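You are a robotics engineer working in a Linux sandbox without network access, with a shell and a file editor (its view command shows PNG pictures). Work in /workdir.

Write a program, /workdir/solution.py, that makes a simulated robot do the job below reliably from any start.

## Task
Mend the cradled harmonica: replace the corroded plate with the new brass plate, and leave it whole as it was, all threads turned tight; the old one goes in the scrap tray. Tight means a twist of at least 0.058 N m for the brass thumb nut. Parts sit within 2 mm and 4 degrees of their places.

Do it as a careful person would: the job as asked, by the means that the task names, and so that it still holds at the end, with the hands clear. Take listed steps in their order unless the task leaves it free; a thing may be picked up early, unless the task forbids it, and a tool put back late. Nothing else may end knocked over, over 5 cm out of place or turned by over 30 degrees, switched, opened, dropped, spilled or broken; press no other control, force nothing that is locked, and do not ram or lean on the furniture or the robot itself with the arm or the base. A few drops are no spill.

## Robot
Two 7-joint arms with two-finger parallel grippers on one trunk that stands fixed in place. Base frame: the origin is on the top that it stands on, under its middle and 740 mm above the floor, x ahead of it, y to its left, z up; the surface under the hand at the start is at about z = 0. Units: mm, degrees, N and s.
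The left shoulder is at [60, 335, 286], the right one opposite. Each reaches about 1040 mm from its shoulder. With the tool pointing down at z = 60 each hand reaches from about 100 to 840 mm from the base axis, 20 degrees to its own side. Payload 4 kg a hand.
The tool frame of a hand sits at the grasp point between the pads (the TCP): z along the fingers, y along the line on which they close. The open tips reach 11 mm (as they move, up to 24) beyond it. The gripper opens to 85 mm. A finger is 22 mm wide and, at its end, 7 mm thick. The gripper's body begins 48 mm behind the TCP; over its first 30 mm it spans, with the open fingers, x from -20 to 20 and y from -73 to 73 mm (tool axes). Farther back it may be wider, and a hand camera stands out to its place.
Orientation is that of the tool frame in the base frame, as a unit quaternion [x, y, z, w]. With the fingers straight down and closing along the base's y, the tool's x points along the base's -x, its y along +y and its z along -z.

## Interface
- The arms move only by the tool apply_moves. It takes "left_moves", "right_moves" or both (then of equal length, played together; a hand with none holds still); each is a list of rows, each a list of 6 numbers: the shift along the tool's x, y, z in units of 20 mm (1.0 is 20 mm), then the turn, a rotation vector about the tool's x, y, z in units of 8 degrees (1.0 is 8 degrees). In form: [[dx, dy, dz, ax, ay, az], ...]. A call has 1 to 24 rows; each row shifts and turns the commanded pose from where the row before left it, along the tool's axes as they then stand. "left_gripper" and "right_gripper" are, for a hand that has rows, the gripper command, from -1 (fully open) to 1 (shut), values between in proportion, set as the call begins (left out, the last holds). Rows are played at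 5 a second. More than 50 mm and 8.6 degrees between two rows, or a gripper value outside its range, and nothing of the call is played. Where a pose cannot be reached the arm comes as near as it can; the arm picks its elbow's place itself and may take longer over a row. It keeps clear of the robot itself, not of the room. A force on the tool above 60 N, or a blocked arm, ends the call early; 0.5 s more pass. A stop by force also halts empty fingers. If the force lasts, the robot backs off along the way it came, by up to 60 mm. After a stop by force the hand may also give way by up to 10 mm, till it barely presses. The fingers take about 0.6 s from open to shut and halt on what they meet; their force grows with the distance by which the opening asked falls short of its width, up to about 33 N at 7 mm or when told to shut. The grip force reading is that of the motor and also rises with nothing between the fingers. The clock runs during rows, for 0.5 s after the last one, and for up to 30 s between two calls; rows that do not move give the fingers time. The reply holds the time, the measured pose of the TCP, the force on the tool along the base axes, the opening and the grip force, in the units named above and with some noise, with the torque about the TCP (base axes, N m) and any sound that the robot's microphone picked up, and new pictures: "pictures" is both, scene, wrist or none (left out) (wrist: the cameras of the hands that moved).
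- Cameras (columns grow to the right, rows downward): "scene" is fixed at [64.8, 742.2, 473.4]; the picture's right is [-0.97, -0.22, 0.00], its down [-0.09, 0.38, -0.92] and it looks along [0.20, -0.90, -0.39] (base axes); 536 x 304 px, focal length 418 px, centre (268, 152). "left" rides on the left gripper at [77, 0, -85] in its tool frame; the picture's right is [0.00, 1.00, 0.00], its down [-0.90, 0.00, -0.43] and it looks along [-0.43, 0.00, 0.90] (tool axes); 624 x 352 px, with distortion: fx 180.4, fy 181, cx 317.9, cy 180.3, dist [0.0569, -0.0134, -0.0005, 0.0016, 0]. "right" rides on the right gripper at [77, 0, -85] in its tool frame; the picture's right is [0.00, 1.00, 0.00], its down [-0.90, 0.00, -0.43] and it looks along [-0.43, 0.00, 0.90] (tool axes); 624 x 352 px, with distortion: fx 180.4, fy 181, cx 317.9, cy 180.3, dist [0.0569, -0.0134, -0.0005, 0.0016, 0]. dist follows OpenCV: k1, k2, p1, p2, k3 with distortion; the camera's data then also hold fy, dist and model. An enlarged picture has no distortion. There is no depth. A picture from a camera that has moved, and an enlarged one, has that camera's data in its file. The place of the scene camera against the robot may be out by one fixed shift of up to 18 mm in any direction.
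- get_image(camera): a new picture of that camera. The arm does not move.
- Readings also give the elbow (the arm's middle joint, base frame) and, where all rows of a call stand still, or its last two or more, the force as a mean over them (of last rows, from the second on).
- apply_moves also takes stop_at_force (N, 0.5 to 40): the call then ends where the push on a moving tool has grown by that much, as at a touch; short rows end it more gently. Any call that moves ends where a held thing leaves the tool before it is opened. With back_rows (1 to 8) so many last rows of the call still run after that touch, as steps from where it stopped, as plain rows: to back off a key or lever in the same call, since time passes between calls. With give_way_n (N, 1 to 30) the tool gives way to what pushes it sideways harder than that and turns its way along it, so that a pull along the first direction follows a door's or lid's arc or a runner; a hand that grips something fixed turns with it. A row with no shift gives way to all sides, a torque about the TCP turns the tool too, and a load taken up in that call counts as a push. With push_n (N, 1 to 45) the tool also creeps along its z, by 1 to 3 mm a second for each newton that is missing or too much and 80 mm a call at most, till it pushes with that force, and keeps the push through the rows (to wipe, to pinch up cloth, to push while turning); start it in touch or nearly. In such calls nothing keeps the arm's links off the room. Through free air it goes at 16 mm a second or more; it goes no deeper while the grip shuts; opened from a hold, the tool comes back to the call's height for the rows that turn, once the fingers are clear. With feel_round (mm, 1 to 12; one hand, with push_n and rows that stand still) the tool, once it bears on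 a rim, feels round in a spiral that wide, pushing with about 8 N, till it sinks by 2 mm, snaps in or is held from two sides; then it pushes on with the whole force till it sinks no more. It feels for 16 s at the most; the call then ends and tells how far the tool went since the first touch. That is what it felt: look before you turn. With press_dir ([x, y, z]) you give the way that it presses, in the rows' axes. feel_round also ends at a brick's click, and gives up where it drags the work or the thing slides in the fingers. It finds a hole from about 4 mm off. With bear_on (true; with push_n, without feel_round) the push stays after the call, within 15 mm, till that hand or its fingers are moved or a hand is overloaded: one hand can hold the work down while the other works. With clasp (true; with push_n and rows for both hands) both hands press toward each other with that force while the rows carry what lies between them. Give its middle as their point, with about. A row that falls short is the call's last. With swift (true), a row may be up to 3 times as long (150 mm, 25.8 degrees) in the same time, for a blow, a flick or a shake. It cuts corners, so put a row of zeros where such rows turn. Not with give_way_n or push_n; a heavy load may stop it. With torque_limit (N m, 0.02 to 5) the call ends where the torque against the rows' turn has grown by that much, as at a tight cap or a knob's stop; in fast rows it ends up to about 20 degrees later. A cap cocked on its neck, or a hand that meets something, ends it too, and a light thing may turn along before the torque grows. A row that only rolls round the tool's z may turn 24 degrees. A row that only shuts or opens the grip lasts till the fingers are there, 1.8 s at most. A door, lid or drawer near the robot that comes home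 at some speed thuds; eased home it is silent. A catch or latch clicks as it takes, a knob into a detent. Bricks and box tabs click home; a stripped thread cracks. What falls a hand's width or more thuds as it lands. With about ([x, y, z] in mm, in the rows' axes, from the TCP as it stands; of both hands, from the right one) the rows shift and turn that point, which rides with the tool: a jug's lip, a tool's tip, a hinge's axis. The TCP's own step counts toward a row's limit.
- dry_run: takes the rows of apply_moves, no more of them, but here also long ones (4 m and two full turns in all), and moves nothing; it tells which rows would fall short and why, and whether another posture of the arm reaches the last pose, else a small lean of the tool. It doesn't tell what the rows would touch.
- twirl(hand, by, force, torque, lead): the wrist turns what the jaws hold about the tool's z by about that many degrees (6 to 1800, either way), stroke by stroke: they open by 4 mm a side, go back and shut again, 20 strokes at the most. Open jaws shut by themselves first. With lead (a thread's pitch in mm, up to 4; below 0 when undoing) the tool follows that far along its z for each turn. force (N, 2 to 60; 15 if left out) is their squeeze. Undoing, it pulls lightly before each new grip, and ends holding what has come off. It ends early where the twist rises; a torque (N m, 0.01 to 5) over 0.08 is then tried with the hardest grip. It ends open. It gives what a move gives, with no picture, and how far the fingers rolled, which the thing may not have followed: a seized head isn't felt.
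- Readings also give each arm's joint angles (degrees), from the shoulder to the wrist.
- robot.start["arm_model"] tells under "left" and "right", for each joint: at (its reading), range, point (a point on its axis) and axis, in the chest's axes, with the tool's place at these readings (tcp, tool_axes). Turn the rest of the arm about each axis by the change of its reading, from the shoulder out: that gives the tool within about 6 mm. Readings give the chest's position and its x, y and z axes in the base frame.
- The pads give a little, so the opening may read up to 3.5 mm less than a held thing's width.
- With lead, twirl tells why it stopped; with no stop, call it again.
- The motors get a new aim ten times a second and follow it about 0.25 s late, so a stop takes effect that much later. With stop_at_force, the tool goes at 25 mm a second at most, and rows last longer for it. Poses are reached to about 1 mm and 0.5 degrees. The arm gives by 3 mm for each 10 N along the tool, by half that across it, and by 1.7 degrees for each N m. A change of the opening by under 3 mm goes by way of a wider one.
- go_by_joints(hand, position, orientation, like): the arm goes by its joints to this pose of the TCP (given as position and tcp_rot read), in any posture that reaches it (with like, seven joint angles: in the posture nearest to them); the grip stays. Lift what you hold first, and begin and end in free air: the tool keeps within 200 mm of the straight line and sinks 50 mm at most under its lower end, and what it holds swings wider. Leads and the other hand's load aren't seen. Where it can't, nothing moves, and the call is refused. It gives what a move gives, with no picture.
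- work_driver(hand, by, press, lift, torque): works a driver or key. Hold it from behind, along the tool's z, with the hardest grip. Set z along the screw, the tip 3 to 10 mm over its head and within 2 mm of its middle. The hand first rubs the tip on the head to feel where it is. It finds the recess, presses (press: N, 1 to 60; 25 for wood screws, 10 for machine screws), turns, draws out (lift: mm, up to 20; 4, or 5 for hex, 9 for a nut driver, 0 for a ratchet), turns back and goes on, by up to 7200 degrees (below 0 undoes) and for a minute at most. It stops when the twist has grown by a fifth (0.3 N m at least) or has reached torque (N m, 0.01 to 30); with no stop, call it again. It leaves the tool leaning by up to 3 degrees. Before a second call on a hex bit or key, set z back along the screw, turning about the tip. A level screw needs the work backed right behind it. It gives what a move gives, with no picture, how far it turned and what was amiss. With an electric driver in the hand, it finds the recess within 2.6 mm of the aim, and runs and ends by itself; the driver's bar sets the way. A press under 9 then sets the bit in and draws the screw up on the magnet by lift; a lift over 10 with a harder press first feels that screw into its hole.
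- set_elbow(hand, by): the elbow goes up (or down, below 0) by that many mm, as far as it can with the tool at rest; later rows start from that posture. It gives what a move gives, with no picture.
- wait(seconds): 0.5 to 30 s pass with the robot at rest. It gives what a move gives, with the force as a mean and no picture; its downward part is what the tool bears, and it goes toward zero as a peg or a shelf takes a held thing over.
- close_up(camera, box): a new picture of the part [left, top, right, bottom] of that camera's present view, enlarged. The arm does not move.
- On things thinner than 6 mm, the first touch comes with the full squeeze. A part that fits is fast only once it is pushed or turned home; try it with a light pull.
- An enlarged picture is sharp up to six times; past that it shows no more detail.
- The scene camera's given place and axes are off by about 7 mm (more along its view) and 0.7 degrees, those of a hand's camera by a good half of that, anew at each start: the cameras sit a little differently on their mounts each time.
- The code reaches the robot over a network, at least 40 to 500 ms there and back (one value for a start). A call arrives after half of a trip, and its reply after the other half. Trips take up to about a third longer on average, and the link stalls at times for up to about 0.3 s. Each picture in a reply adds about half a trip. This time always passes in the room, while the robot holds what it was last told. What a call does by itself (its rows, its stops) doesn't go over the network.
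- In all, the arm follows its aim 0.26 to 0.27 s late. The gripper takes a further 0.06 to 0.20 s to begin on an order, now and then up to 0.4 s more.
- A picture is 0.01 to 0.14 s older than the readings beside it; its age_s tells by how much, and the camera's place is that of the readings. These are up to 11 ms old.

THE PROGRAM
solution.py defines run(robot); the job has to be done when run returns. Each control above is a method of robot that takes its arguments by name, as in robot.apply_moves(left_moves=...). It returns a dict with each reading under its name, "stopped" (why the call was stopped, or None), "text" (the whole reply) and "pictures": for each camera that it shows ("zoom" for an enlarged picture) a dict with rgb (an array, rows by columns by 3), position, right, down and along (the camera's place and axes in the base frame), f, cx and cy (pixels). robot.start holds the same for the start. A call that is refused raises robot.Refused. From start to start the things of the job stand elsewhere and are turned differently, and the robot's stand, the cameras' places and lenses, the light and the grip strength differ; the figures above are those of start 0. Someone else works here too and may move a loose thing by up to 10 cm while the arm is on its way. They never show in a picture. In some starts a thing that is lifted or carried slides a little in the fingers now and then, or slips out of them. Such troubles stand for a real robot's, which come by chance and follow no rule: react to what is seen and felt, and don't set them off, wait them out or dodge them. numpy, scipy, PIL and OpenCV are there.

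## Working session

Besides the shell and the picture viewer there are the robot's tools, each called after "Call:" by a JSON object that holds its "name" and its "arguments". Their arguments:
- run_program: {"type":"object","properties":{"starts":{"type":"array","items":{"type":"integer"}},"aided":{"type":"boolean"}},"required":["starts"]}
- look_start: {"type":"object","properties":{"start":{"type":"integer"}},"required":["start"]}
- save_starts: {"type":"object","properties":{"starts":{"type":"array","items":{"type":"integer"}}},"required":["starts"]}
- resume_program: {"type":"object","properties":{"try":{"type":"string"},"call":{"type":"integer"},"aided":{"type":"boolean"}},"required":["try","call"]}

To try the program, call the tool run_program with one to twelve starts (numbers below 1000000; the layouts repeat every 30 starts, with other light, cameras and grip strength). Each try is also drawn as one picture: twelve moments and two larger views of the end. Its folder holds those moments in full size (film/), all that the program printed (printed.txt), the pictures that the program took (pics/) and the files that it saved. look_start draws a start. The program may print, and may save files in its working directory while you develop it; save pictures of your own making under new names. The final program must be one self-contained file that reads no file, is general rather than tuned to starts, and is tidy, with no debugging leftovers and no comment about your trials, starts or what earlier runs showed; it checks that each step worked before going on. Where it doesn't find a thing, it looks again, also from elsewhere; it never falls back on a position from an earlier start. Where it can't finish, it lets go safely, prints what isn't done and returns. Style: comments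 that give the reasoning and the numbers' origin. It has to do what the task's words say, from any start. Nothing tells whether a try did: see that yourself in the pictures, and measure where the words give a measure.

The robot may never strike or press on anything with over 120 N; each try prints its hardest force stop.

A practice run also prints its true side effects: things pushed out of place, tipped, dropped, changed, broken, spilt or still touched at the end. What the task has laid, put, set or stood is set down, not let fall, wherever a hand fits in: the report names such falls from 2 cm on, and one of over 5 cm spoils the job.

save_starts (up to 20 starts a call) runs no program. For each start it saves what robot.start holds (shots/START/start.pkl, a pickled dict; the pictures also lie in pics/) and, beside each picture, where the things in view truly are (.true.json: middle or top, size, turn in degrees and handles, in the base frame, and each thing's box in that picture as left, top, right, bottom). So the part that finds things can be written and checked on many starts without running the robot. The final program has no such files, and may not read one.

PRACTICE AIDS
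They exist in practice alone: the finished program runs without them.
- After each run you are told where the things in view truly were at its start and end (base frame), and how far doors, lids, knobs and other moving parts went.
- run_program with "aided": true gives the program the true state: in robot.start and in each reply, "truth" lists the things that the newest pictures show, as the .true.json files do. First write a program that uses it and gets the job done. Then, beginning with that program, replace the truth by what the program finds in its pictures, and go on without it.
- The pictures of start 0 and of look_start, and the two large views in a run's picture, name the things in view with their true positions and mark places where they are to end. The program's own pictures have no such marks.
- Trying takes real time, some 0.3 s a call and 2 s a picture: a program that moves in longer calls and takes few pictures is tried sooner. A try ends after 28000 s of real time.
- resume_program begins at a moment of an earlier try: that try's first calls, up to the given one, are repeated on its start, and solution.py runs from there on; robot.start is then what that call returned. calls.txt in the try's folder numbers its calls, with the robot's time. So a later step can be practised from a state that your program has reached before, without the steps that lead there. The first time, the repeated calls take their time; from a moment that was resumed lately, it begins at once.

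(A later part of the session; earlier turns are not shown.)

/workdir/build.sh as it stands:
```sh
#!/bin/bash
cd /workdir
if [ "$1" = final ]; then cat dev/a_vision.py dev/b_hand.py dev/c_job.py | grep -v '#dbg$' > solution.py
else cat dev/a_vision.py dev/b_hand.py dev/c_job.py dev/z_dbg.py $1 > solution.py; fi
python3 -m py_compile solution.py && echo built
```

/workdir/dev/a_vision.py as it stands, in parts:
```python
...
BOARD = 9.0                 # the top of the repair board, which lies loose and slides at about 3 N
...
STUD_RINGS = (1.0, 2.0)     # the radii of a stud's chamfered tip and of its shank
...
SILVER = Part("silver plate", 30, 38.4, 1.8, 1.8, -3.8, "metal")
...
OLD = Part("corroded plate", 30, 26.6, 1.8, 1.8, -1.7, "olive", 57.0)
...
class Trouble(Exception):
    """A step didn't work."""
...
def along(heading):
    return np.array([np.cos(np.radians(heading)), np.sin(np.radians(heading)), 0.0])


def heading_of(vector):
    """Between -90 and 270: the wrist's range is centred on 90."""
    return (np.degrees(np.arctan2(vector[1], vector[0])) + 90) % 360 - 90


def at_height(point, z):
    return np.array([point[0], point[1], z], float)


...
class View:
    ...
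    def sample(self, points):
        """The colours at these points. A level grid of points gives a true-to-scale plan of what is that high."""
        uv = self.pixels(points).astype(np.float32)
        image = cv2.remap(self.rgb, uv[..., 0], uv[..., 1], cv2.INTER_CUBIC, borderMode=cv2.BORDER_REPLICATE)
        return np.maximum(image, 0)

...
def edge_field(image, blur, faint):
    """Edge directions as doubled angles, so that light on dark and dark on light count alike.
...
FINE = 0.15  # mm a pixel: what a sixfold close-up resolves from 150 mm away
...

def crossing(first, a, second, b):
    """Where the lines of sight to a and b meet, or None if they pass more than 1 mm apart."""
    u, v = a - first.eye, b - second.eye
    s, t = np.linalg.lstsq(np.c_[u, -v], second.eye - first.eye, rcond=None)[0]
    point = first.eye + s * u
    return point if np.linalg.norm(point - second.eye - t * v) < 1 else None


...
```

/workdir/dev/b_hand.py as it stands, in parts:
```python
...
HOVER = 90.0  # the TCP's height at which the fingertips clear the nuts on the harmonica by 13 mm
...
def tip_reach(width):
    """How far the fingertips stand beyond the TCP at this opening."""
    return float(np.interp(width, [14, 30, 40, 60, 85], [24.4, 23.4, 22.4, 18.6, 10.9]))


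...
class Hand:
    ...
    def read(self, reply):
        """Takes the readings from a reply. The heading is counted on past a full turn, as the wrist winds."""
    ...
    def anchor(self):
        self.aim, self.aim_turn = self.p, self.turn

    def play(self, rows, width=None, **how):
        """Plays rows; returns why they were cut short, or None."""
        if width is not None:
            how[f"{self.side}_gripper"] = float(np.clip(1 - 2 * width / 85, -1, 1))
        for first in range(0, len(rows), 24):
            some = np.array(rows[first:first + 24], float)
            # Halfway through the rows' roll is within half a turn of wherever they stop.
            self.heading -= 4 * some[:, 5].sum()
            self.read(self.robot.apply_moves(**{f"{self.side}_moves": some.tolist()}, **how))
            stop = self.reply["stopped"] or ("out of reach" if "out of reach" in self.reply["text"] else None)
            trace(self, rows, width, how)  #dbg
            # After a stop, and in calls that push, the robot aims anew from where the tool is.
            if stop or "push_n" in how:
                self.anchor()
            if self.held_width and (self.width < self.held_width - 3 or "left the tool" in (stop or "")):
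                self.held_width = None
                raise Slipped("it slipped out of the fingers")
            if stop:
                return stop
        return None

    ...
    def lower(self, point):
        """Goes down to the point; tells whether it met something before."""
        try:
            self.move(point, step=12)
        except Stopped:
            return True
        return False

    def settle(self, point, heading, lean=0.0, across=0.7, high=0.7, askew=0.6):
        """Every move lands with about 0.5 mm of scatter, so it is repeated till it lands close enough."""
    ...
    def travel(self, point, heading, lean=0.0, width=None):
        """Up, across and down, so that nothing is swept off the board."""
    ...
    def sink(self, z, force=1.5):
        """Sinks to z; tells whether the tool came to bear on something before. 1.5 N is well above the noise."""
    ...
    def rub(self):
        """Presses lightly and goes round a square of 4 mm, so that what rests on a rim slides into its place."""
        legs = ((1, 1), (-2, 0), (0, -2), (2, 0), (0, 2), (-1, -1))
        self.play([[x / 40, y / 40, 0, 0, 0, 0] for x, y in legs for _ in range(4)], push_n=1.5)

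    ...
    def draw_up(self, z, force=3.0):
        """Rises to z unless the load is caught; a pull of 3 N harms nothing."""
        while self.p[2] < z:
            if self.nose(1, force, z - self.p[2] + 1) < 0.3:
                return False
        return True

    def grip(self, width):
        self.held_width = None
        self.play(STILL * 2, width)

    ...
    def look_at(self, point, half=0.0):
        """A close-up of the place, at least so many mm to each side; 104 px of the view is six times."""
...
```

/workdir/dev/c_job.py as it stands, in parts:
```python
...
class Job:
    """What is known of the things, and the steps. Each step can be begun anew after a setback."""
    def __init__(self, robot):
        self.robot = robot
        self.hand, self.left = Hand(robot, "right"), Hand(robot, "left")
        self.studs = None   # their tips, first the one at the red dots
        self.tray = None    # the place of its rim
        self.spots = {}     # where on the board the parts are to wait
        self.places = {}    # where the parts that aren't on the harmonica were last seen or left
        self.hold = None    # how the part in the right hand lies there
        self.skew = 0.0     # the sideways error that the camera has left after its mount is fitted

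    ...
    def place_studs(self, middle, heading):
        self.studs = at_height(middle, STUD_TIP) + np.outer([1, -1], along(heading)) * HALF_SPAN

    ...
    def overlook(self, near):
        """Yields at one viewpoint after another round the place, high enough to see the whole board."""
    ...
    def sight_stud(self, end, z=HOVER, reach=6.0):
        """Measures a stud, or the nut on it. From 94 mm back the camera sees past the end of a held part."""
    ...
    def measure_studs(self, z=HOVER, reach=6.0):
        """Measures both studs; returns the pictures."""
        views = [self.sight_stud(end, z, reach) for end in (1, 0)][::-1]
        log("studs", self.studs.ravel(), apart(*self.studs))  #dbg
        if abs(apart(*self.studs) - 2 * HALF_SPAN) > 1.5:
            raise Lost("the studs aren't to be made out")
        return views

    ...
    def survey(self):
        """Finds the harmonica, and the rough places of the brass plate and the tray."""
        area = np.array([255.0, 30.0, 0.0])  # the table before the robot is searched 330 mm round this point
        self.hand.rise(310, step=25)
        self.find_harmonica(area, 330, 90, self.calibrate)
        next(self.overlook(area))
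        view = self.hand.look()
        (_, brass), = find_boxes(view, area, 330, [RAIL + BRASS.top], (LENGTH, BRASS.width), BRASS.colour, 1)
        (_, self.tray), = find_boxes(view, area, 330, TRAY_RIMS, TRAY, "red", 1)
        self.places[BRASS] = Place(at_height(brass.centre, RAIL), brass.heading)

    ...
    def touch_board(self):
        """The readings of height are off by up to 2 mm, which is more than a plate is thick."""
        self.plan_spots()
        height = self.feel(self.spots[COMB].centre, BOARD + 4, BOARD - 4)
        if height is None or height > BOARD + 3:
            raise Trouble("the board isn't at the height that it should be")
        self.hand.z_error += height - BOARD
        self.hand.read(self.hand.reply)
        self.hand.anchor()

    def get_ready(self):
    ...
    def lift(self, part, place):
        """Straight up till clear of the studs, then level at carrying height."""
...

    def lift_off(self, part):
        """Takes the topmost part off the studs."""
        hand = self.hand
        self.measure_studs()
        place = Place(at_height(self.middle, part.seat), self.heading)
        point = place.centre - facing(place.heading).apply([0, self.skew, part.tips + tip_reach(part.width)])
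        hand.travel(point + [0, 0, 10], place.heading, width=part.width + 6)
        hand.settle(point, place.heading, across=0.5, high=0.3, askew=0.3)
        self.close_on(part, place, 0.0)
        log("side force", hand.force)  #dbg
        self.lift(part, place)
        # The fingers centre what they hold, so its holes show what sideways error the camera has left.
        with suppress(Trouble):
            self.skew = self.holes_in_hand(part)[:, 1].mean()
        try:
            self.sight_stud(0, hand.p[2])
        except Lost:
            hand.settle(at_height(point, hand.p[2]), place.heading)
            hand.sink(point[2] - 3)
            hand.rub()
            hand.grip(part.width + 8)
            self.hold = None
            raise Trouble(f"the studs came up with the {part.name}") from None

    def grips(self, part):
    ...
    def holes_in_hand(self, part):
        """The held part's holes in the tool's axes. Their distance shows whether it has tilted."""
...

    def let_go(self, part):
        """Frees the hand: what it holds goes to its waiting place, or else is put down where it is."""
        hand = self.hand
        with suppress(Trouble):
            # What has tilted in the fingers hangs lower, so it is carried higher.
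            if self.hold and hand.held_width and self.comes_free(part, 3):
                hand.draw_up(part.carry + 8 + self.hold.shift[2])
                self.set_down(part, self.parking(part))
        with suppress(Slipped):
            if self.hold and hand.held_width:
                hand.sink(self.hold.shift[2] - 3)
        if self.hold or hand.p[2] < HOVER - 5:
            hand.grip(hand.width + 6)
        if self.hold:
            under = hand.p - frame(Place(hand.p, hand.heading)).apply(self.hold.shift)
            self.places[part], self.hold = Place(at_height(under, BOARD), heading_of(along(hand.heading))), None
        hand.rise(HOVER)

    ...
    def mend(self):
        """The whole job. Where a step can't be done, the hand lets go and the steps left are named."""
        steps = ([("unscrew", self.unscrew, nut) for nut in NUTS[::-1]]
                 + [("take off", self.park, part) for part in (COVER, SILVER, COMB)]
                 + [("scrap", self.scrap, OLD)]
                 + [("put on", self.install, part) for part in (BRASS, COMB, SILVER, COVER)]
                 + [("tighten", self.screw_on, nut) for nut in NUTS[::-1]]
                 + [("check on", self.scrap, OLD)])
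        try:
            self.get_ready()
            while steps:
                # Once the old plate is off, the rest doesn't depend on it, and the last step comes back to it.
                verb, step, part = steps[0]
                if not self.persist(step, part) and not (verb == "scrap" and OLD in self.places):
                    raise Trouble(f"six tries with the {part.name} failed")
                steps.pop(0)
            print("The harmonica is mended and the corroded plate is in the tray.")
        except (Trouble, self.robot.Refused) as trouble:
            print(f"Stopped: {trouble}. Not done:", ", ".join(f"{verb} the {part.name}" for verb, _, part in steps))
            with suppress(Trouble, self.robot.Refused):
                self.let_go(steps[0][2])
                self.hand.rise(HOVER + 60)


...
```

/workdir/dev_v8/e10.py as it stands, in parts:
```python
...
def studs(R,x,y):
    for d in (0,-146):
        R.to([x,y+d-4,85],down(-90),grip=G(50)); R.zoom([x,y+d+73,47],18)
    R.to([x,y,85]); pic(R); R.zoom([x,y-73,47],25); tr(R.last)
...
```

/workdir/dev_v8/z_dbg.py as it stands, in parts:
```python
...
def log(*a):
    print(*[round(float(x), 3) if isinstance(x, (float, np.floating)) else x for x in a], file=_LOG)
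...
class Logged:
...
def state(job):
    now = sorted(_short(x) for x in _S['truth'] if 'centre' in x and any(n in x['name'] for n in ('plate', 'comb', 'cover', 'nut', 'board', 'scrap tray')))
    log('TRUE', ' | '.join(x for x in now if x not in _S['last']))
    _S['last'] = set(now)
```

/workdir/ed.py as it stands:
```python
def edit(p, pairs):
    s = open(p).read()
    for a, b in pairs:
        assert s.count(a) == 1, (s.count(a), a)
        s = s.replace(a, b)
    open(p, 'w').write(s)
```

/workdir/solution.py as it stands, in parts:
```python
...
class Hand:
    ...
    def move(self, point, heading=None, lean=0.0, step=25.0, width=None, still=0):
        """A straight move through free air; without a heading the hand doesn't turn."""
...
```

View /tmp/m1.png

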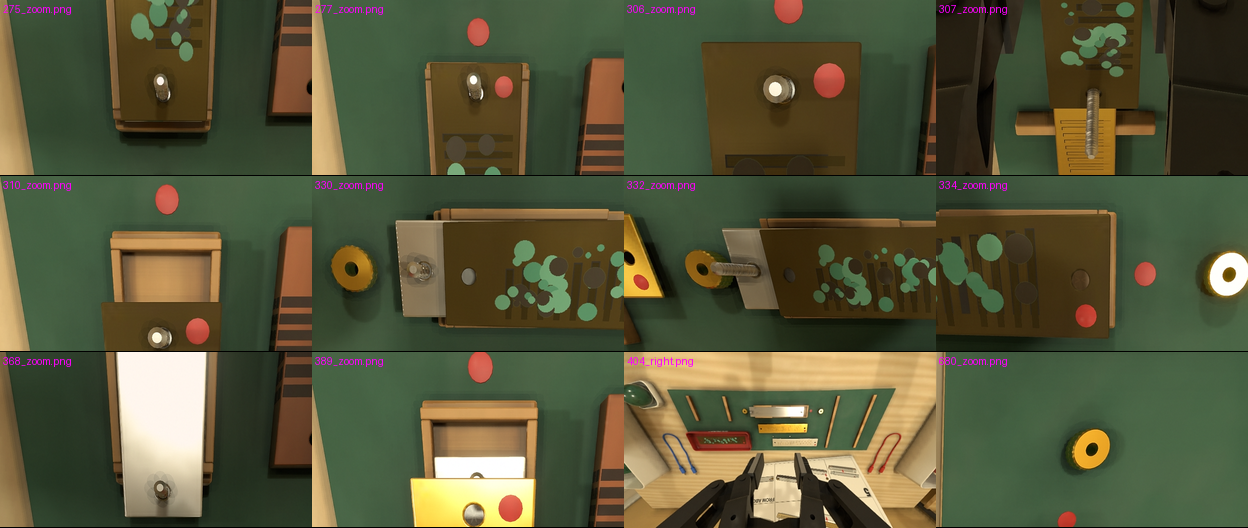

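```bash
cd /workdir; python3 - <<'EOF'
from ed import edit
edit('dev/a_vision.py',[('''def crossing(first, a, second, b):''','''def stud_shows(view, foot, length, heading):
    """Whether two upright edges, a stud's width apart, rise from within 2 mm of the foot, seen along the heading."""
    side, up = np.meshgrid(np.arange(-4, 4, FINE), np.arange(0, length, FINE))
    image = view.sample(foot + side[..., None] * along(heading + 90) + up[..., None] * [0, 0, 1])
    upright = edge_field(image, 0.2 / FINE, 0.12 * FINE)[0].mean(0)
    width = round(2 * STUD_RINGS[1] / FINE)
    log("stud shows %.2f" % np.minimum(upright[:-width], upright[width:]).max(), foot, length)  #dbg
    return np.minimum(upright[:-width], upright[width:]).max() > 0.45


def crossing(first, a, second, b):''')])
edit('dev/b_hand.py',[('''    def play(self, rows''','''    def correct_height(self, error):
        """Takes note that the tool is by so much lower than it was taken to be."""
        self.z_error += error
        self.read(self.reply)
        self.anchor()

    def play(self, rows''')])
edit('dev/c_job.py',[('''        self.hand.z_error += height - BOARD
        self.hand.read(self.hand.reply)
        self.hand.anchor()
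''','''        self.hand.correct_height(height - BOARD)
'''),
('''        self.lift(part, place)
        # The fingers centre what they hold, so its holes show what sideways error the camera has left.
        with suppress(Trouble):
            self.skew = self.holes_in_hand(part)[:, 1].mean()
        try:
            self.sight_stud(0, hand.p[2])
        except Lost:
            hand.settle(at_height(point, hand.p[2]), place.heading)
            hand.sink(point[2] - 3)
            hand.rub()
            hand.grip(part.width + 8)
            self.hold = None
            raise Trouble(f"the studs came up with the {part.name}") from None
''','''        if part != OLD or self.leaves_studs(part):
            self.lift(part, place._replace(centre=at_height(place.centre, hand.p[2] - self.hold.shift[2])))
            # The fingers centre what they hold, so its holes show what sideways error the camera has left.
            with suppress(Trouble):
                self.skew = self.holes_in_hand(part)[:, 1].mean()
            with suppress(Lost):
                self.sight_stud(0, hand.p[2])
                return
            hand.settle(at_height(point, hand.p[2]), place.heading)
        hand.sink(point[2] - 3)
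        if hand.p[2] > point[2] + 0.5:
            hand.rub()
        hand.grip(part.width + 8)
        self.hold = None
        # The fingertips reached too deep; a quarter of the range in which they grip a plate alone is taken off.
        hand.correct_height(0.3)
        raise Trouble(f"the studs came up with the {part.name}")
'''),
('''    def lift_off(self, part):''','''    def leaves_studs(self, part):
        """Draws the last plate up by 10 mm and tells whether the lower cover, too light to be felt, stays behind.

        The far stud is seen from the side, between the fingers. If it has come along, it shows above its old tip.
        """
        hand, start = self.hand, self.hand.p[2]
        hand.draw_up(start + 10)
        tip, rise = self.studs[1] + [0, 0, 2], hand.p[2] - start
        return rise < 6 or not stud_shows(hand.look_at(tip), tip, rise - 4, self.heading)

    def lift_off(self, part):'''),
('''        self.tray = None    # the place of its rim
''','''        self.home = None    # where they stood at first
        self.tray = None    # the place of its rim
'''),
('''        next(self.overlook(area))
''','''        self.home = self.studs.copy()
        next(self.overlook(area))
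'''),
('''    def let_go(self, part):''','''    def straighten(self, part):
        """Takes the whole harmonica by this part and slides it, with its loose board, back to where it stood."""
        hand = self.hand
        for _ in range(3):
            self.measure_studs()
            off = max(map(apart, self.studs, self.home))
            log("off", off, self.middle - self.home.mean(0))  #dbg
            state(self)  #dbg
            # Less is within the cradle's play; more isn't from this work, but where someone else has put it.
            if not 0.9 < off < 30:
                return
            point = at_height(self.middle, part.seat + part.tips + tip_reach(part.width))
            hand.travel(at_height(point, HOVER), self.heading, width=part.width + 8)
            hand.lower(point)
            hand.grip(part.width - 7)
            shift, turn = self.home.mean(0) - self.middle, heading_of(self.home[0] - self.home[1]) - self.heading
            start, heading = hand.p, hand.heading
            with suppress(Stopped):
                hand.settle(start + shift, heading + turn, across=0.35, askew=0.4)
            self.place_studs(self.middle + hand.p - start, self.heading + hand.heading - heading)
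            hand.grip(part.width + 8)

    def let_go(self, part):'''),
('''                 + [("check on", self.scrap, OLD)])''','''                 + [("line up", self.straighten, SILVER), ("check on", self.scrap, OLD)])'''),
])
EOF
cat > dev/x16.py <<'EOF'

# deep grips on the old plate; a shove before the last step
def run(robot):
    robot = Logged(robot)
    job = Job(robot); hand = job.hand
    persist, leaves = job.persist, job.leaves_studs
    def my_leaves(part):
        tip = job.studs[1] - [0, 0, 8]
        log('before'); stud_shows(hand.look_at(tip), tip, 6, job.heading)
        ok = leaves(part); state(job)
        return ok
    job.leaves_studs = my_leaves
    def my_persist(step, part):
        if hand.reply['clock'] > 2000: raise Trouble('END')
        if step.__name__ == 'scrap' and OLD not in job.places:
            z = hand.z_error
            hand.correct_height(-1.2)
            ok = persist(step, part)
            hand.correct_height(z - hand.z_error)
            return ok
        if step.__name__ == 'straighten':
            persist(step, part)
            home = job.home
            rng = np.random.default_rng(int(hand.reply['clock']))
            job.home = home + [*rng.uniform(-3, 3, 2), 0]
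            persist(step, part)
            job.home = home
        return persist(step, part)
    job.persist = my_persist
    job.mend()
EOF
./build.sh dev/x16.py
```

```text
built
```

Call:
{"name": "run_program", "arguments": {"starts": [103,109,106,113], "aided": true}}

```text
start 103: the program ran to its end; ended at 1130 s after 649 calls; force stops 0; side effects: none; picture: runs/062_start103/film.png
truly, at the start (base frame, mm): brass plate middle [262.0, -170.0, 18.0], turned -90.0 degrees; wooden comb middle [267.0, 45.0, 33.0], turned -90.0 degrees; silver plate middle [267.0, 45.0, 39.0], turned -90.0 degrees; top cover middle [267.0, 45.0, 43.0], turned -90.0 degrees; brass thumb nut middle [267.0, 118.0, 47.0], turned -90.0 degrees; brass thumb nut middle [267.0, -28.0, 47.0], turned -90.0 degrees; corroded plate middle [267.0, 45.0, 28.0], turned -90.0 degrees; harp scrap top [367.0, -165.0, 13.0], turned -90.0 degrees; harmonica leaflet middle [557.0, 126.0, 133.0], turned -83.0 degrees; blue plug middle [509.0, -328.0, 6.0], turned -90.0 degrees; blue plug middle [509.0, -373.0, 6.0], turned -90.0 degrees; blue patch lead middle [412.0, -351.0, 3.0]; scrap tray middle [367.0, -165.0, 19.0], turned -90.0 degrees; repair board middle [312.0, 45.0, 13.0], turned -90.0 degrees; trackball ball middle [227.0, -341.0, 31.0], turned 99.0 degrees; green t-shirt middle [369.0, -539.0, 50.0]
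truly, at the end (base frame, mm): brass plate middle [267.0, 45.0, 28.0], turned -90.0 degrees; wooden comb middle [267.0, 45.0, 33.0], turned -90.0 degrees; silver plate middle [267.0, 45.0, 39.0], turned -90.0 degrees; top cover middle [267.0, 45.0, 43.0], turned -90.0 degrees; brass thumb nut middle [266.0, 118.0, 47.0], turned -85.0 degrees; brass thumb nut middle [266.0, -28.0, 47.0], turned -85.0 degrees; corroded plate middle [366.0, -168.0, 14.0], turned -90.0 degrees; harp scrap top [366.0, -164.0, 13.0], turned -90.0 degrees; scrap tray middle [366.0, -164.0, 19.0], turned -90.0 degrees; blue patch lead middle [412.0, -351.0, 3.0]; blue plug middle [509.0, -328.0, 6.0], turned -90.0 degrees; red t-shirt middle [397.0, 633.0, 48.0]; trackball ball middle [227.0, -341.0, 31.0], turned 99.0 degrees; blue plug middle [509.0, -373.0, 6.0], turned -90.0 degrees; repair board middle [312.0, 46.0, 13.0], turned -90.0 degrees; lower cover middle [266.0, 45.0, 34.0], turned -90.0 degrees
The harmonica is mended and the corroded plate is in the tray.

start 109: the program ran to its end; ended at 1341 s after 803 calls; force stops 0; side effects: none; picture: runs/062_start109/film.png
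truly, at the start (base frame, mm): brass plate middle [212.0, -120.0, 18.0], turned -90.0 degrees; wooden comb middle [217.0, 95.0, 33.0], turned -90.0 degrees; silver plate middle [217.0, 95.0, 39.0], turned -90.0 degrees; top cover middle [217.0, 95.0, 43.0], turned -90.0 degrees; brass thumb nut middle [217.0, 168.0, 47.0], turned -90.0 degrees; brass thumb nut middle [217.0, 22.0, 47.0], turned -90.0 degrees; corroded plate middle [217.0, 95.0, 28.0], turned -90.0 degrees; harp scrap top [317.0, -115.0, 13.0], turned -90.0 degrees; harmonica leaflet middle [488.0, 172.0, 133.0], turned -91.0 degrees; scrap tray middle [317.0, -115.0, 19.0], turned -90.0 degrees; blue plug middle [459.0, -278.0, 6.0], turned -90.0 degrees; red plug middle [459.0, 469.0, 6.0], turned -90.0 degrees; blue patch lead middle [362.0, -301.0, 3.0]; blue plug middle [459.0, -323.0, 6.0], turned -90.0 degrees; red plug middle [459.0, 514.0, 6.0], turned -90.0 degrees; red patch lead middle [362.0, 492.0, 3.0]
truly, at the end (base frame, mm): brass plate middle [217.0, 96.0, 28.0], turned -90.0 degrees; wooden comb middle [217.0, 96.0, 33.0], turned -90.0 degrees; silver plate middle [217.0, 96.0, 39.0], turned -90.0 degrees; top cover middle [217.0, 95.0, 43.0], turned -90.0 degrees; brass thumb nut middle [217.0, 169.0, 47.0], turned 157.0 degrees; brass thumb nut middle [217.0, 23.0, 47.0], turned -93.0 degrees; corroded plate middle [311.0, -117.0, 14.0], turned -90.0 degrees; harp scrap top [313.0, -114.0, 13.0], turned -90.0 degrees; scrap tray middle [313.0, -114.0, 19.0], turned -90.0 degrees; blue patch lead middle [362.0, -301.0, 3.0]; blue plug middle [459.0, -278.0, 6.0], turned -90.0 degrees; trackball ball middle [231.0, -315.0, 31.0], turned 93.0 degrees; red t-shirt middle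 [347.0, 683.0, 48.0]; small white dish middle [231.0, -315.0, 10.0], turned -87.0 degrees; blue plug middle [459.0, -323.0, 6.0], turned -90.0 degrees; lower cover middle [217.0, 96.0, 34.0], turned -90.0 degrees
corroded plate: it slipped out of the fingers
The harmonica is mended and the corroded plate is in the tray.

start 106: the program ran to its end; ended at 1297 s after 770 calls; force stops 0; side effects: none; picture: runs/062_start106/film.png
truly, at the start (base frame, mm): brass plate middle [212.0, -70.0, 18.0], turned -90.0 degrees; wooden comb middle [217.0, 145.0, 33.0], turned -90.0 degrees; silver plate middle [217.0, 145.0, 39.0], turned -90.0 degrees; top cover middle [217.0, 145.0, 43.0], turned -90.0 degrees; brass thumb nut middle [217.0, 218.0, 47.0], turned -90.0 degrees; brass thumb nut middle [217.0, 72.0, 47.0], turned -90.0 degrees; corroded plate middle [217.0, 145.0, 28.0], turned -90.0 degrees; harp scrap top [142.0, 62.0, 10.0], turned 89.0 degrees; harmonica leaflet middle [512.0, 83.0, 133.0], turned -86.0 degrees; repair board middle [262.0, 145.0, 13.0], turned -90.0 degrees; red plug middle [459.0, 564.0, 6.0], turned -90.0 degrees; lower cover middle [217.0, 145.0, 34.0], turned -90.0 degrees; red plug middle [459.0, 519.0, 6.0], turned -90.0 degrees; red patch lead middle [362.0, 542.0, 3.0]; red t-shirt middle [347.0, 733.0, 48.0]; scrap tray middle [141.0, 62.0, 16.0], turned 89.0 degrees
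truly, at the end (base frame, mm): brass plate middle [217.0, 145.0, 28.0], turned -90.0 degrees; wooden comb middle [217.0, 145.0, 33.0], turned -90.0 degrees; silver plate middle [217.0, 145.0, 39.0], turned -90.0 degrees; top cover middle [217.0, 145.0, 43.0], turned -90.0 degrees; brass thumb nut middle [217.0, 218.0, 47.0], turned -114.0 degrees; brass thumb nut middle [217.0, 72.0, 47.0], turned -91.0 degrees; corroded plate middle [135.0, 63.0, 9.0], turned -89.0 degrees; harp scrap top [140.0, 63.0, 10.0], turned 90.0 degrees; scrap tray middle [139.0, 63.0, 16.0], turned 90.0 degrees; lower cover middle [217.0, 145.0, 34.0], turned -90.0 degrees; repair board middle [261.0, 146.0, 13.0], turned -90.0 degrees; red t-shirt middle [347.0, 733.0, 48.0]; red patch lead middle [362.0, 542.0, 3.0]; harmonica leaflet middle [512.0, 83.0, 133.0], turned -86.0 degrees; white tub middle [325.0, 725.0, 43.0], turned -90.0 degrees; red plug middle [459.0, 564.0, 6.0], turned -90.0 degrees
The harmonica is mended and the corroded plate is in the tray.

start 113: the program ran to its end; ended at 1137 s after 659 calls; force stops 0; side effects: none; picture: runs/062_start113/film.png
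truly, at the start (base frame, mm): brass plate middle [212.0, -120.0, 18.0], turned -90.0 degrees; wooden comb middle [217.0, 95.0, 33.0], turned -90.0 degrees; silver plate middle [217.0, 95.0, 39.0], turned -90.0 degrees; top cover middle [217.0, 95.0, 43.0], turned -90.0 degrees; brass thumb nut middle [217.0, 168.0, 47.0], turned -90.0 degrees; brass thumb nut middle [217.0, 22.0, 47.0], turned -90.0 degrees; corroded plate middle [217.0, 95.0, 28.0], turned -90.0 degrees; harp scrap top [317.0, -115.0, 13.0], turned -90.0 degrees; harmonica leaflet middle [502.0, 19.0, 133.0], turned -88.0 degrees; scrap tray middle [317.0, -115.0, 19.0], turned -90.0 degrees; blue plug middle [459.0, -278.0, 6.0], turned -90.0 degrees; blue patch lead middle [362.0, -301.0, 3.0]; blue plug middle [459.0, -323.0, 6.0], turned -90.0 degrees; trackball ball middle [236.0, -323.0, 31.0], turned 92.0 degrees; small white dish middle [236.0, -323.0, 10.0], turned -88.0 degrees; repair board middle [262.0, 95.0, 13.0], turned -90.0 degrees
truly, at the end (base frame, mm): brass plate middle [217.0, 96.0, 28.0], turned -90.0 degrees; wooden comb middle [217.0, 96.0, 33.0], turned -90.0 degrees; silver plate middle [217.0, 96.0, 39.0], turned -90.0 degrees; top cover middle [217.0, 96.0, 43.0], turned -90.0 degrees; brass thumb nut middle [217.0, 169.0, 47.0], turned -88.0 degrees; brass thumb nut middle [217.0, 23.0, 47.0], turned -93.0 degrees; corroded plate middle [315.0, -117.0, 14.0], turned -90.0 degrees; harp scrap top [316.0, -114.0, 13.0], turned -90.0 degrees; scrap tray middle [316.0, -114.0, 19.0], turned -90.0 degrees; harmonica leaflet middle [502.0, 19.0, 133.0], turned -88.0 degrees; blue patch lead middle [362.0, -301.0, 3.0]; blue plug middle [459.0, -278.0, 6.0], turned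 -90.0 degrees; trackball ball middle [236.0, -323.0, 31.0], turned 92.0 degrees; red t-shirt middle [347.0, 683.0, 48.0]; lower cover middle [217.0, 96.0, 34.0], turned -90.0 degrees; blue plug middle [459.0, -323.0, 6.0], turned -90.0 degrees
The harmonica is mended and the corroded plate is in the tray.
```

```bash
cd /workdir; for s in 103 109 106 113; do echo == $s; f=runs/062_start$s/log.txt; grep -E "^stud shows|SETBACK|^off|^pull corr" $f | cut -c1-70 | awk '/^stud/{printf "%s/%s ", $3, $NF; next} {print}'; awk '/^before/{f=1} f' $f | grep -o -E "(lowec|repab) \[[^]]*\] y[-0-9]* t[0-9]*" | uniq | tr '\n' '|' | cut -c1-900; echo; done
```

```text
== 103
0.75/6 -0.23/9.1 pull corroded plate True [ 0.16  0.04 -0.59] 8.8
off 0.687 [0.15 0.43 0.  ]
off 3.641 [-2.71 -2.26  0.  ]
off 2.961 [-2.31 -1.8   0.  ]
off 3.013 [-2.47 -1.63  0.  ]
off 1.25 [0.05 0.98 0.  ]
off 0.501 [-0.47  0.02  0.  ]
lowec [266, 46, 35] y-90 t2|lowec [267, 46, 34] y-90 t0|lowec [267, 46, 35] y-90 t1|repab [312, 46, 13] y-90 t0|lowec [267, 46, 34] y-90 t0|lowec [266, 45, 34] y-90 t0|

== 109
0.84/6 -0.19/6.4 pull corroded plate True [-0.02  0.31 -0.34] 11.5
SETBACK scrap corroded plate it slipped out of the fingers
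pull corroded plate True [ 0.19  0.08 -0.23] 3
off 1.662 [ 0.11 -1.58  0.  ]
off 0.913 [-0.52 -0.62  0.  ]
off 0.735 [-0.08 -0.63  0.  ]
off 3.713 [ 1.98 -3.11  0.  ]
off 4.049 [ 2.39 -3.08  0.  ]
off 3.51 [ 1.78 -3.01  0.  ]
off 2.763 [-1.62  2.16  0.  ]
off 1.157 [-0.89  0.64  0.  ]
off 0.969 [-0.63  0.56  0.  ]
lowec [217, 94, 36] y-90 t2|lowec [217, 93, 36] y-90 t2|lowec [217, 94, 34] y-90 t0|lowec [216, 93, 34] y-90 t0|repab [262, 94, 13] y-90 t0|lowec [217, 93, 34] y-90 t0|lowec [217, 93, 35] y-90 t1|lowec [217, 93, 34] y-90 t0|lowec [217, 94, 34] y-90 t0|lowec [216, 95, 34] y-90 t0|lowec [217, 95, 34] y-90 t0|lowec [215, 97, 34] y-90 t0|repab [261, 97, 13] y-90 t0|lowec [216, 96, 34] y-90 t0|repab [261, 96, 13] y-90 t0|

== 106
0.89/6 -0.41/9.1 pull corroded plate True [-0.17  0.16 -0.38] 8.8
off 1.844 [ 0.22 -1.73  0.  ]
off 0.488 [-0.4 -0.1  0. ]
off 2.636 [-0.08 -2.57  0.  ]
off 2.632 [ 0.02 -2.52  0.  ]
off 2.633 [ 0.08 -2.52  0.  ]
off 2.293 [-0.75  2.    0.  ]
off 0.265 [ 0.07 -0.03  0.  ]
lowec [217, 145, 34] y-90 t0|lowec [216, 144, 34] y-90 t1|lowec [217, 144, 34] y-90 t0|lowec [216, 143, 34] y-90 t2|repab [262, 144, 13] y-90 t0|lowec [217, 144, 34] y-90 t0|lowec [217, 143, 34] y-90 t0|lowec [217, 145, 34] y-90 t0|lowec [216, 147, 34] y-90 t0|repab [262, 146, 13] y-90 t0|lowec [217, 145, 34] y-90 t0|repab [261, 146, 13] y-90 t0|

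== 113
0.79/6 -0.47/8.8 pull corroded plate True [ 0.14  0.06 -0.4 ] 9.1
off 1.91 [0.4  1.68 0.  ]
off 0.622 [0.28 0.08 0.  ]
off 1.136 [ 0.79 -0.36  0.  ]
off 0.431 [ 0.27 -0.15  0.  ]
off 0.626 [0.05 0.58 0.  ]
lowec [217, 96, 35] y-90 t1|repab [262, 96, 13] y-90 t0|lowec [217, 96, 34] y-90 t0|lowec [217, 97, 34] y-90 t0|lowec [217, 95, 34] y-90 t0|lowec [217, 96, 34] y-90 t0|
```

```bash
cd /workdir; f=runs/062_start109/log.txt; grep -E "torque grew|^twirl|^felt|^nut foot|^TRUE.*brasn \[21[5678], (16.|2.), 4" $f | tail -17 | head -13 | sed -E 's/\| (brasp|lowec|silvp|topc|woodc|corrp|repab|scrat)[^|]*//g; s/J \[[^]]*\]//; s/the twist at the wrist rose to the torque asked for/twist/' | cut -c1-150; awk '/^off 3.713/{f=1} f' $f | grep "^  #" | head -9 | sed -E 's/J \[[^]]*\]//' | cut -c1-150; grep -h -o -i -E "(sound|crack|thud|click)[^']*" runs/062*/log.txt runs/055*/log.txt | sort | uniq -c
```

```text
twirl {'stopped': 'twist', 'clock': 949.9, 'fingers rolled': 11.0, 'strokes': 2} 153.067
TRUE brasn [217, 20, 47] y-93 t0 z[41, 52] 
felt True 52.0
nut foot 45.7 [0.2  0.06] inside [-1.95 -0.29 16.7 ]
  #638 t1128 n14 {'torque': 0.06} p [215.6 166.6  72.4] h160.2 F [-0.8  0.8 -0.2] T [0.06, 0.04, -0.02] w 12.9 g 19.8  ['stopped in row 5 (right hand)
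TRUE brasn [217, 20, 47] y-94 t1 z[41, 52] | brasn [218, 166, 47] y-177 t1 z[41, 53] 
twirl {'stopped': 'twist', 'clock': 1149.1, 'fingers rolled': 46.0, 'strokes': 2} 184.357
TRUE brasn [217, 166, 47] y161 t0 z[41, 52] | brasn [217, 20, 47] y-93 t0 z[41, 52] 
twirl {'stopped': 'twist', 'clock': 1161.1, 'fingers rolled': 2.0, 'strokes': 2} 179.427
TRUE brasn [217, 166, 47] y157 t0 z[41, 52] 
felt True 52.0
TRUE brasn [217, 167, 47] y157 t0 z[41, 52] | brasn [217, 21, 47] y-93 t0 z[41, 52] 
TRUE brasn [216, 168, 47] y157 t0 z[41, 52] | brasn [216, 22, 47] y-93 t0 z[41, 52] 
  #702 t1229 n2 {'right_': 0.11} p [217.1  92.9  89.3] h90.0 F [ 0.5 -0.2 -0.1] T [0.02, -0.01, -0.03] w 37.8 g 0.0  
  #703 t1231 n3 {'stop_a': 4} p [217.7  91.6  58.1] h90.0 F [-0.2 -0.6  0.4] T [0.04, 0.02, -0.01] w 37.8 g 0.2  
  #704 t1232 n2 {'right_': 0.46} p [217.5  91.6  58.4] h90.0 F [-0.6 -1.2  0.6] T [0.08, 0.01, 0.0] w 30.1 g 29.4  
  #705 t1233 n1 {'stop_a': 4} p [217.1  91.5  58.4] h89.8 F [-0.6 -0.9 -0.1] T [0.03, -0.02, 0.01] w 30.1 g 29.8  ["stopped in row 1 (right hand): the
  #706 t1234 n2 {'right_': 0.11} p [217.7  92.3  58.6] h90.3 F [-0.1 -0.1 -0.1] T [0.01, 0.01, 0.0] w 37.7 g 0.1  
  #707 t1236 n3  p [217.7  93.4  90.3] h90.3 F [ 0.3 -0.1  0.1] T [0.01, -0.02, -0.03] w 37.7 g 0.1  
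  #708 t1238 n8  p [215.2 -71.9  89.2] h89.8 F [-0.6  0.2 -0.6] T [-0.03, -0.03, -0.01] w 37.7 g 0.1  
  #709 close_up [263, 14, 367, 118]
  #710 t1240 n7  p [217.4  74.7  91.4] h90.3 F [0.1 0.  0.2] T [-0.02, 0.01, 0.04] w 37.7 g 0.0  
```

```bash
cd /workdir; python3 - <<'EOF'
from ed import edit
p='dev/c_job.py'; s=open(p).read()
a=s.index("    def straighten(self, part):"); b=s.index("    def let_go(self, part):")
s=s[:a]+'''    def slide_home(self, part):
        """Takes the whole harmonica by this part and slides it, with its loose board, to where it stood at first."""
        hand, point = self.hand, at_height(self.middle, part.seat + part.tips + tip_reach(part.width))
        hand.travel(at_height(point, HOVER), self.heading, width=part.width + 8)
        hand.move(point, step=12)
        hand.grip(part.width - 7)
        shift, turn = self.home.mean(0) - self.middle, heading_of(self.home[0] - self.home[1]) - self.heading
        start, heading = hand.p, hand.heading
        # A move ends once the push has grown by 4 N, and the laden board can take twice that to start sliding.
        for _ in range(3):
            with suppress(Stopped):
                hand.settle(start + shift, heading + turn, across=0.35, askew=0.4)
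        self.place_studs(self.middle + hand.p - start, self.heading + hand.heading - heading)
        hand.grip(part.width + 8)

    def line_up(self, part):
        """Turning the nuts walks the board by a few mm; this leaves the harmonica where it was found."""
        for tries_left in (3, 2, 1, 0):
            self.measure_studs()
            off = max(map(apart, self.studs, self.home))
            log("off", off, self.middle - self.home.mean(0))  #dbg
            state(self)  #dbg
            # Less is within the cradle's play; more isn't from this work, but where someone else has put it.
            if not 0.9 < off < 30:
                return
            if tries_left:
                self.slide_home(part)
        print(f"The harmonica stays {off:.0f} mm from where it stood.")

'''+s[b:]
open(p,'w').write(s)
edit(p,[("self.straighten","self.line_up"),
("and the laden board can take twice that to start sliding.","which the board with its load may need to start sliding.")])
edit('dev/a_vision.py',[('''    log("stud shows %.2f"''','''    # Clean edges give 1 and chance 0.
    log("stud shows %.2f"''')])
EOF
./build.sh final; awk 'length>120 {print FNR": "length}' solution.py; cp solution.py final_v2.py; sed -n '/def leaves_studs/,/def grips/p' solution.py
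```

```text
built
    def leaves_studs(self, part):
        """Draws the last plate up by 10 mm and tells whether the lower cover, too light to be felt, stays behind.

        The far stud is seen from the side, between the fingers. If it has come along, it shows above its old tip.
        """
        hand, start = self.hand, self.hand.p[2]
        hand.draw_up(start + 10)
        tip, rise = self.studs[1] + [0, 0, 2], hand.p[2] - start
        return rise < 6 or not stud_shows(hand.look_at(tip), tip, rise - 4, self.heading)

    def lift_off(self, part):
        """Takes the topmost part off the studs."""
        hand = self.hand
        self.measure_studs()
        place = Place(at_height(self.middle, part.seat), self.heading)
        point = place.centre - facing(place.heading).apply([0, self.skew, part.tips + tip_reach(part.width)])
        hand.travel(point + [0, 0, 10], place.heading, width=part.width + 6)
        hand.settle(point, place.heading, across=0.5, high=0.3, askew=0.3)
        self.close_on(part, place, 0.0)
        if part != OLD or self.leaves_studs(part):
            self.lift(part, place._replace(centre=at_height(place.centre, hand.p[2] - self.hold.shift[2])))
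            # The fingers centre what they hold, so its holes show what sideways error the camera has left.
            with suppress(Trouble):
                self.skew = self.holes_in_hand(part)[:, 1].mean()
            with suppress(Lost):
                self.sight_stud(0, hand.p[2])
                return
            hand.settle(at_height(point, hand.p[2]), place.heading)
        hand.sink(point[2] - 3)
        if hand.p[2] > point[2] + 0.5:
            hand.rub()
        hand.grip(part.width + 8)
        self.hold = None
        # The fingertips reached too deep; a quarter of the range in which they grip a plate alone is taken off.
        hand.correct_height(0.3)
        raise Trouble(f"the studs came up with the {part.name}")

    def grips(self, part):
```

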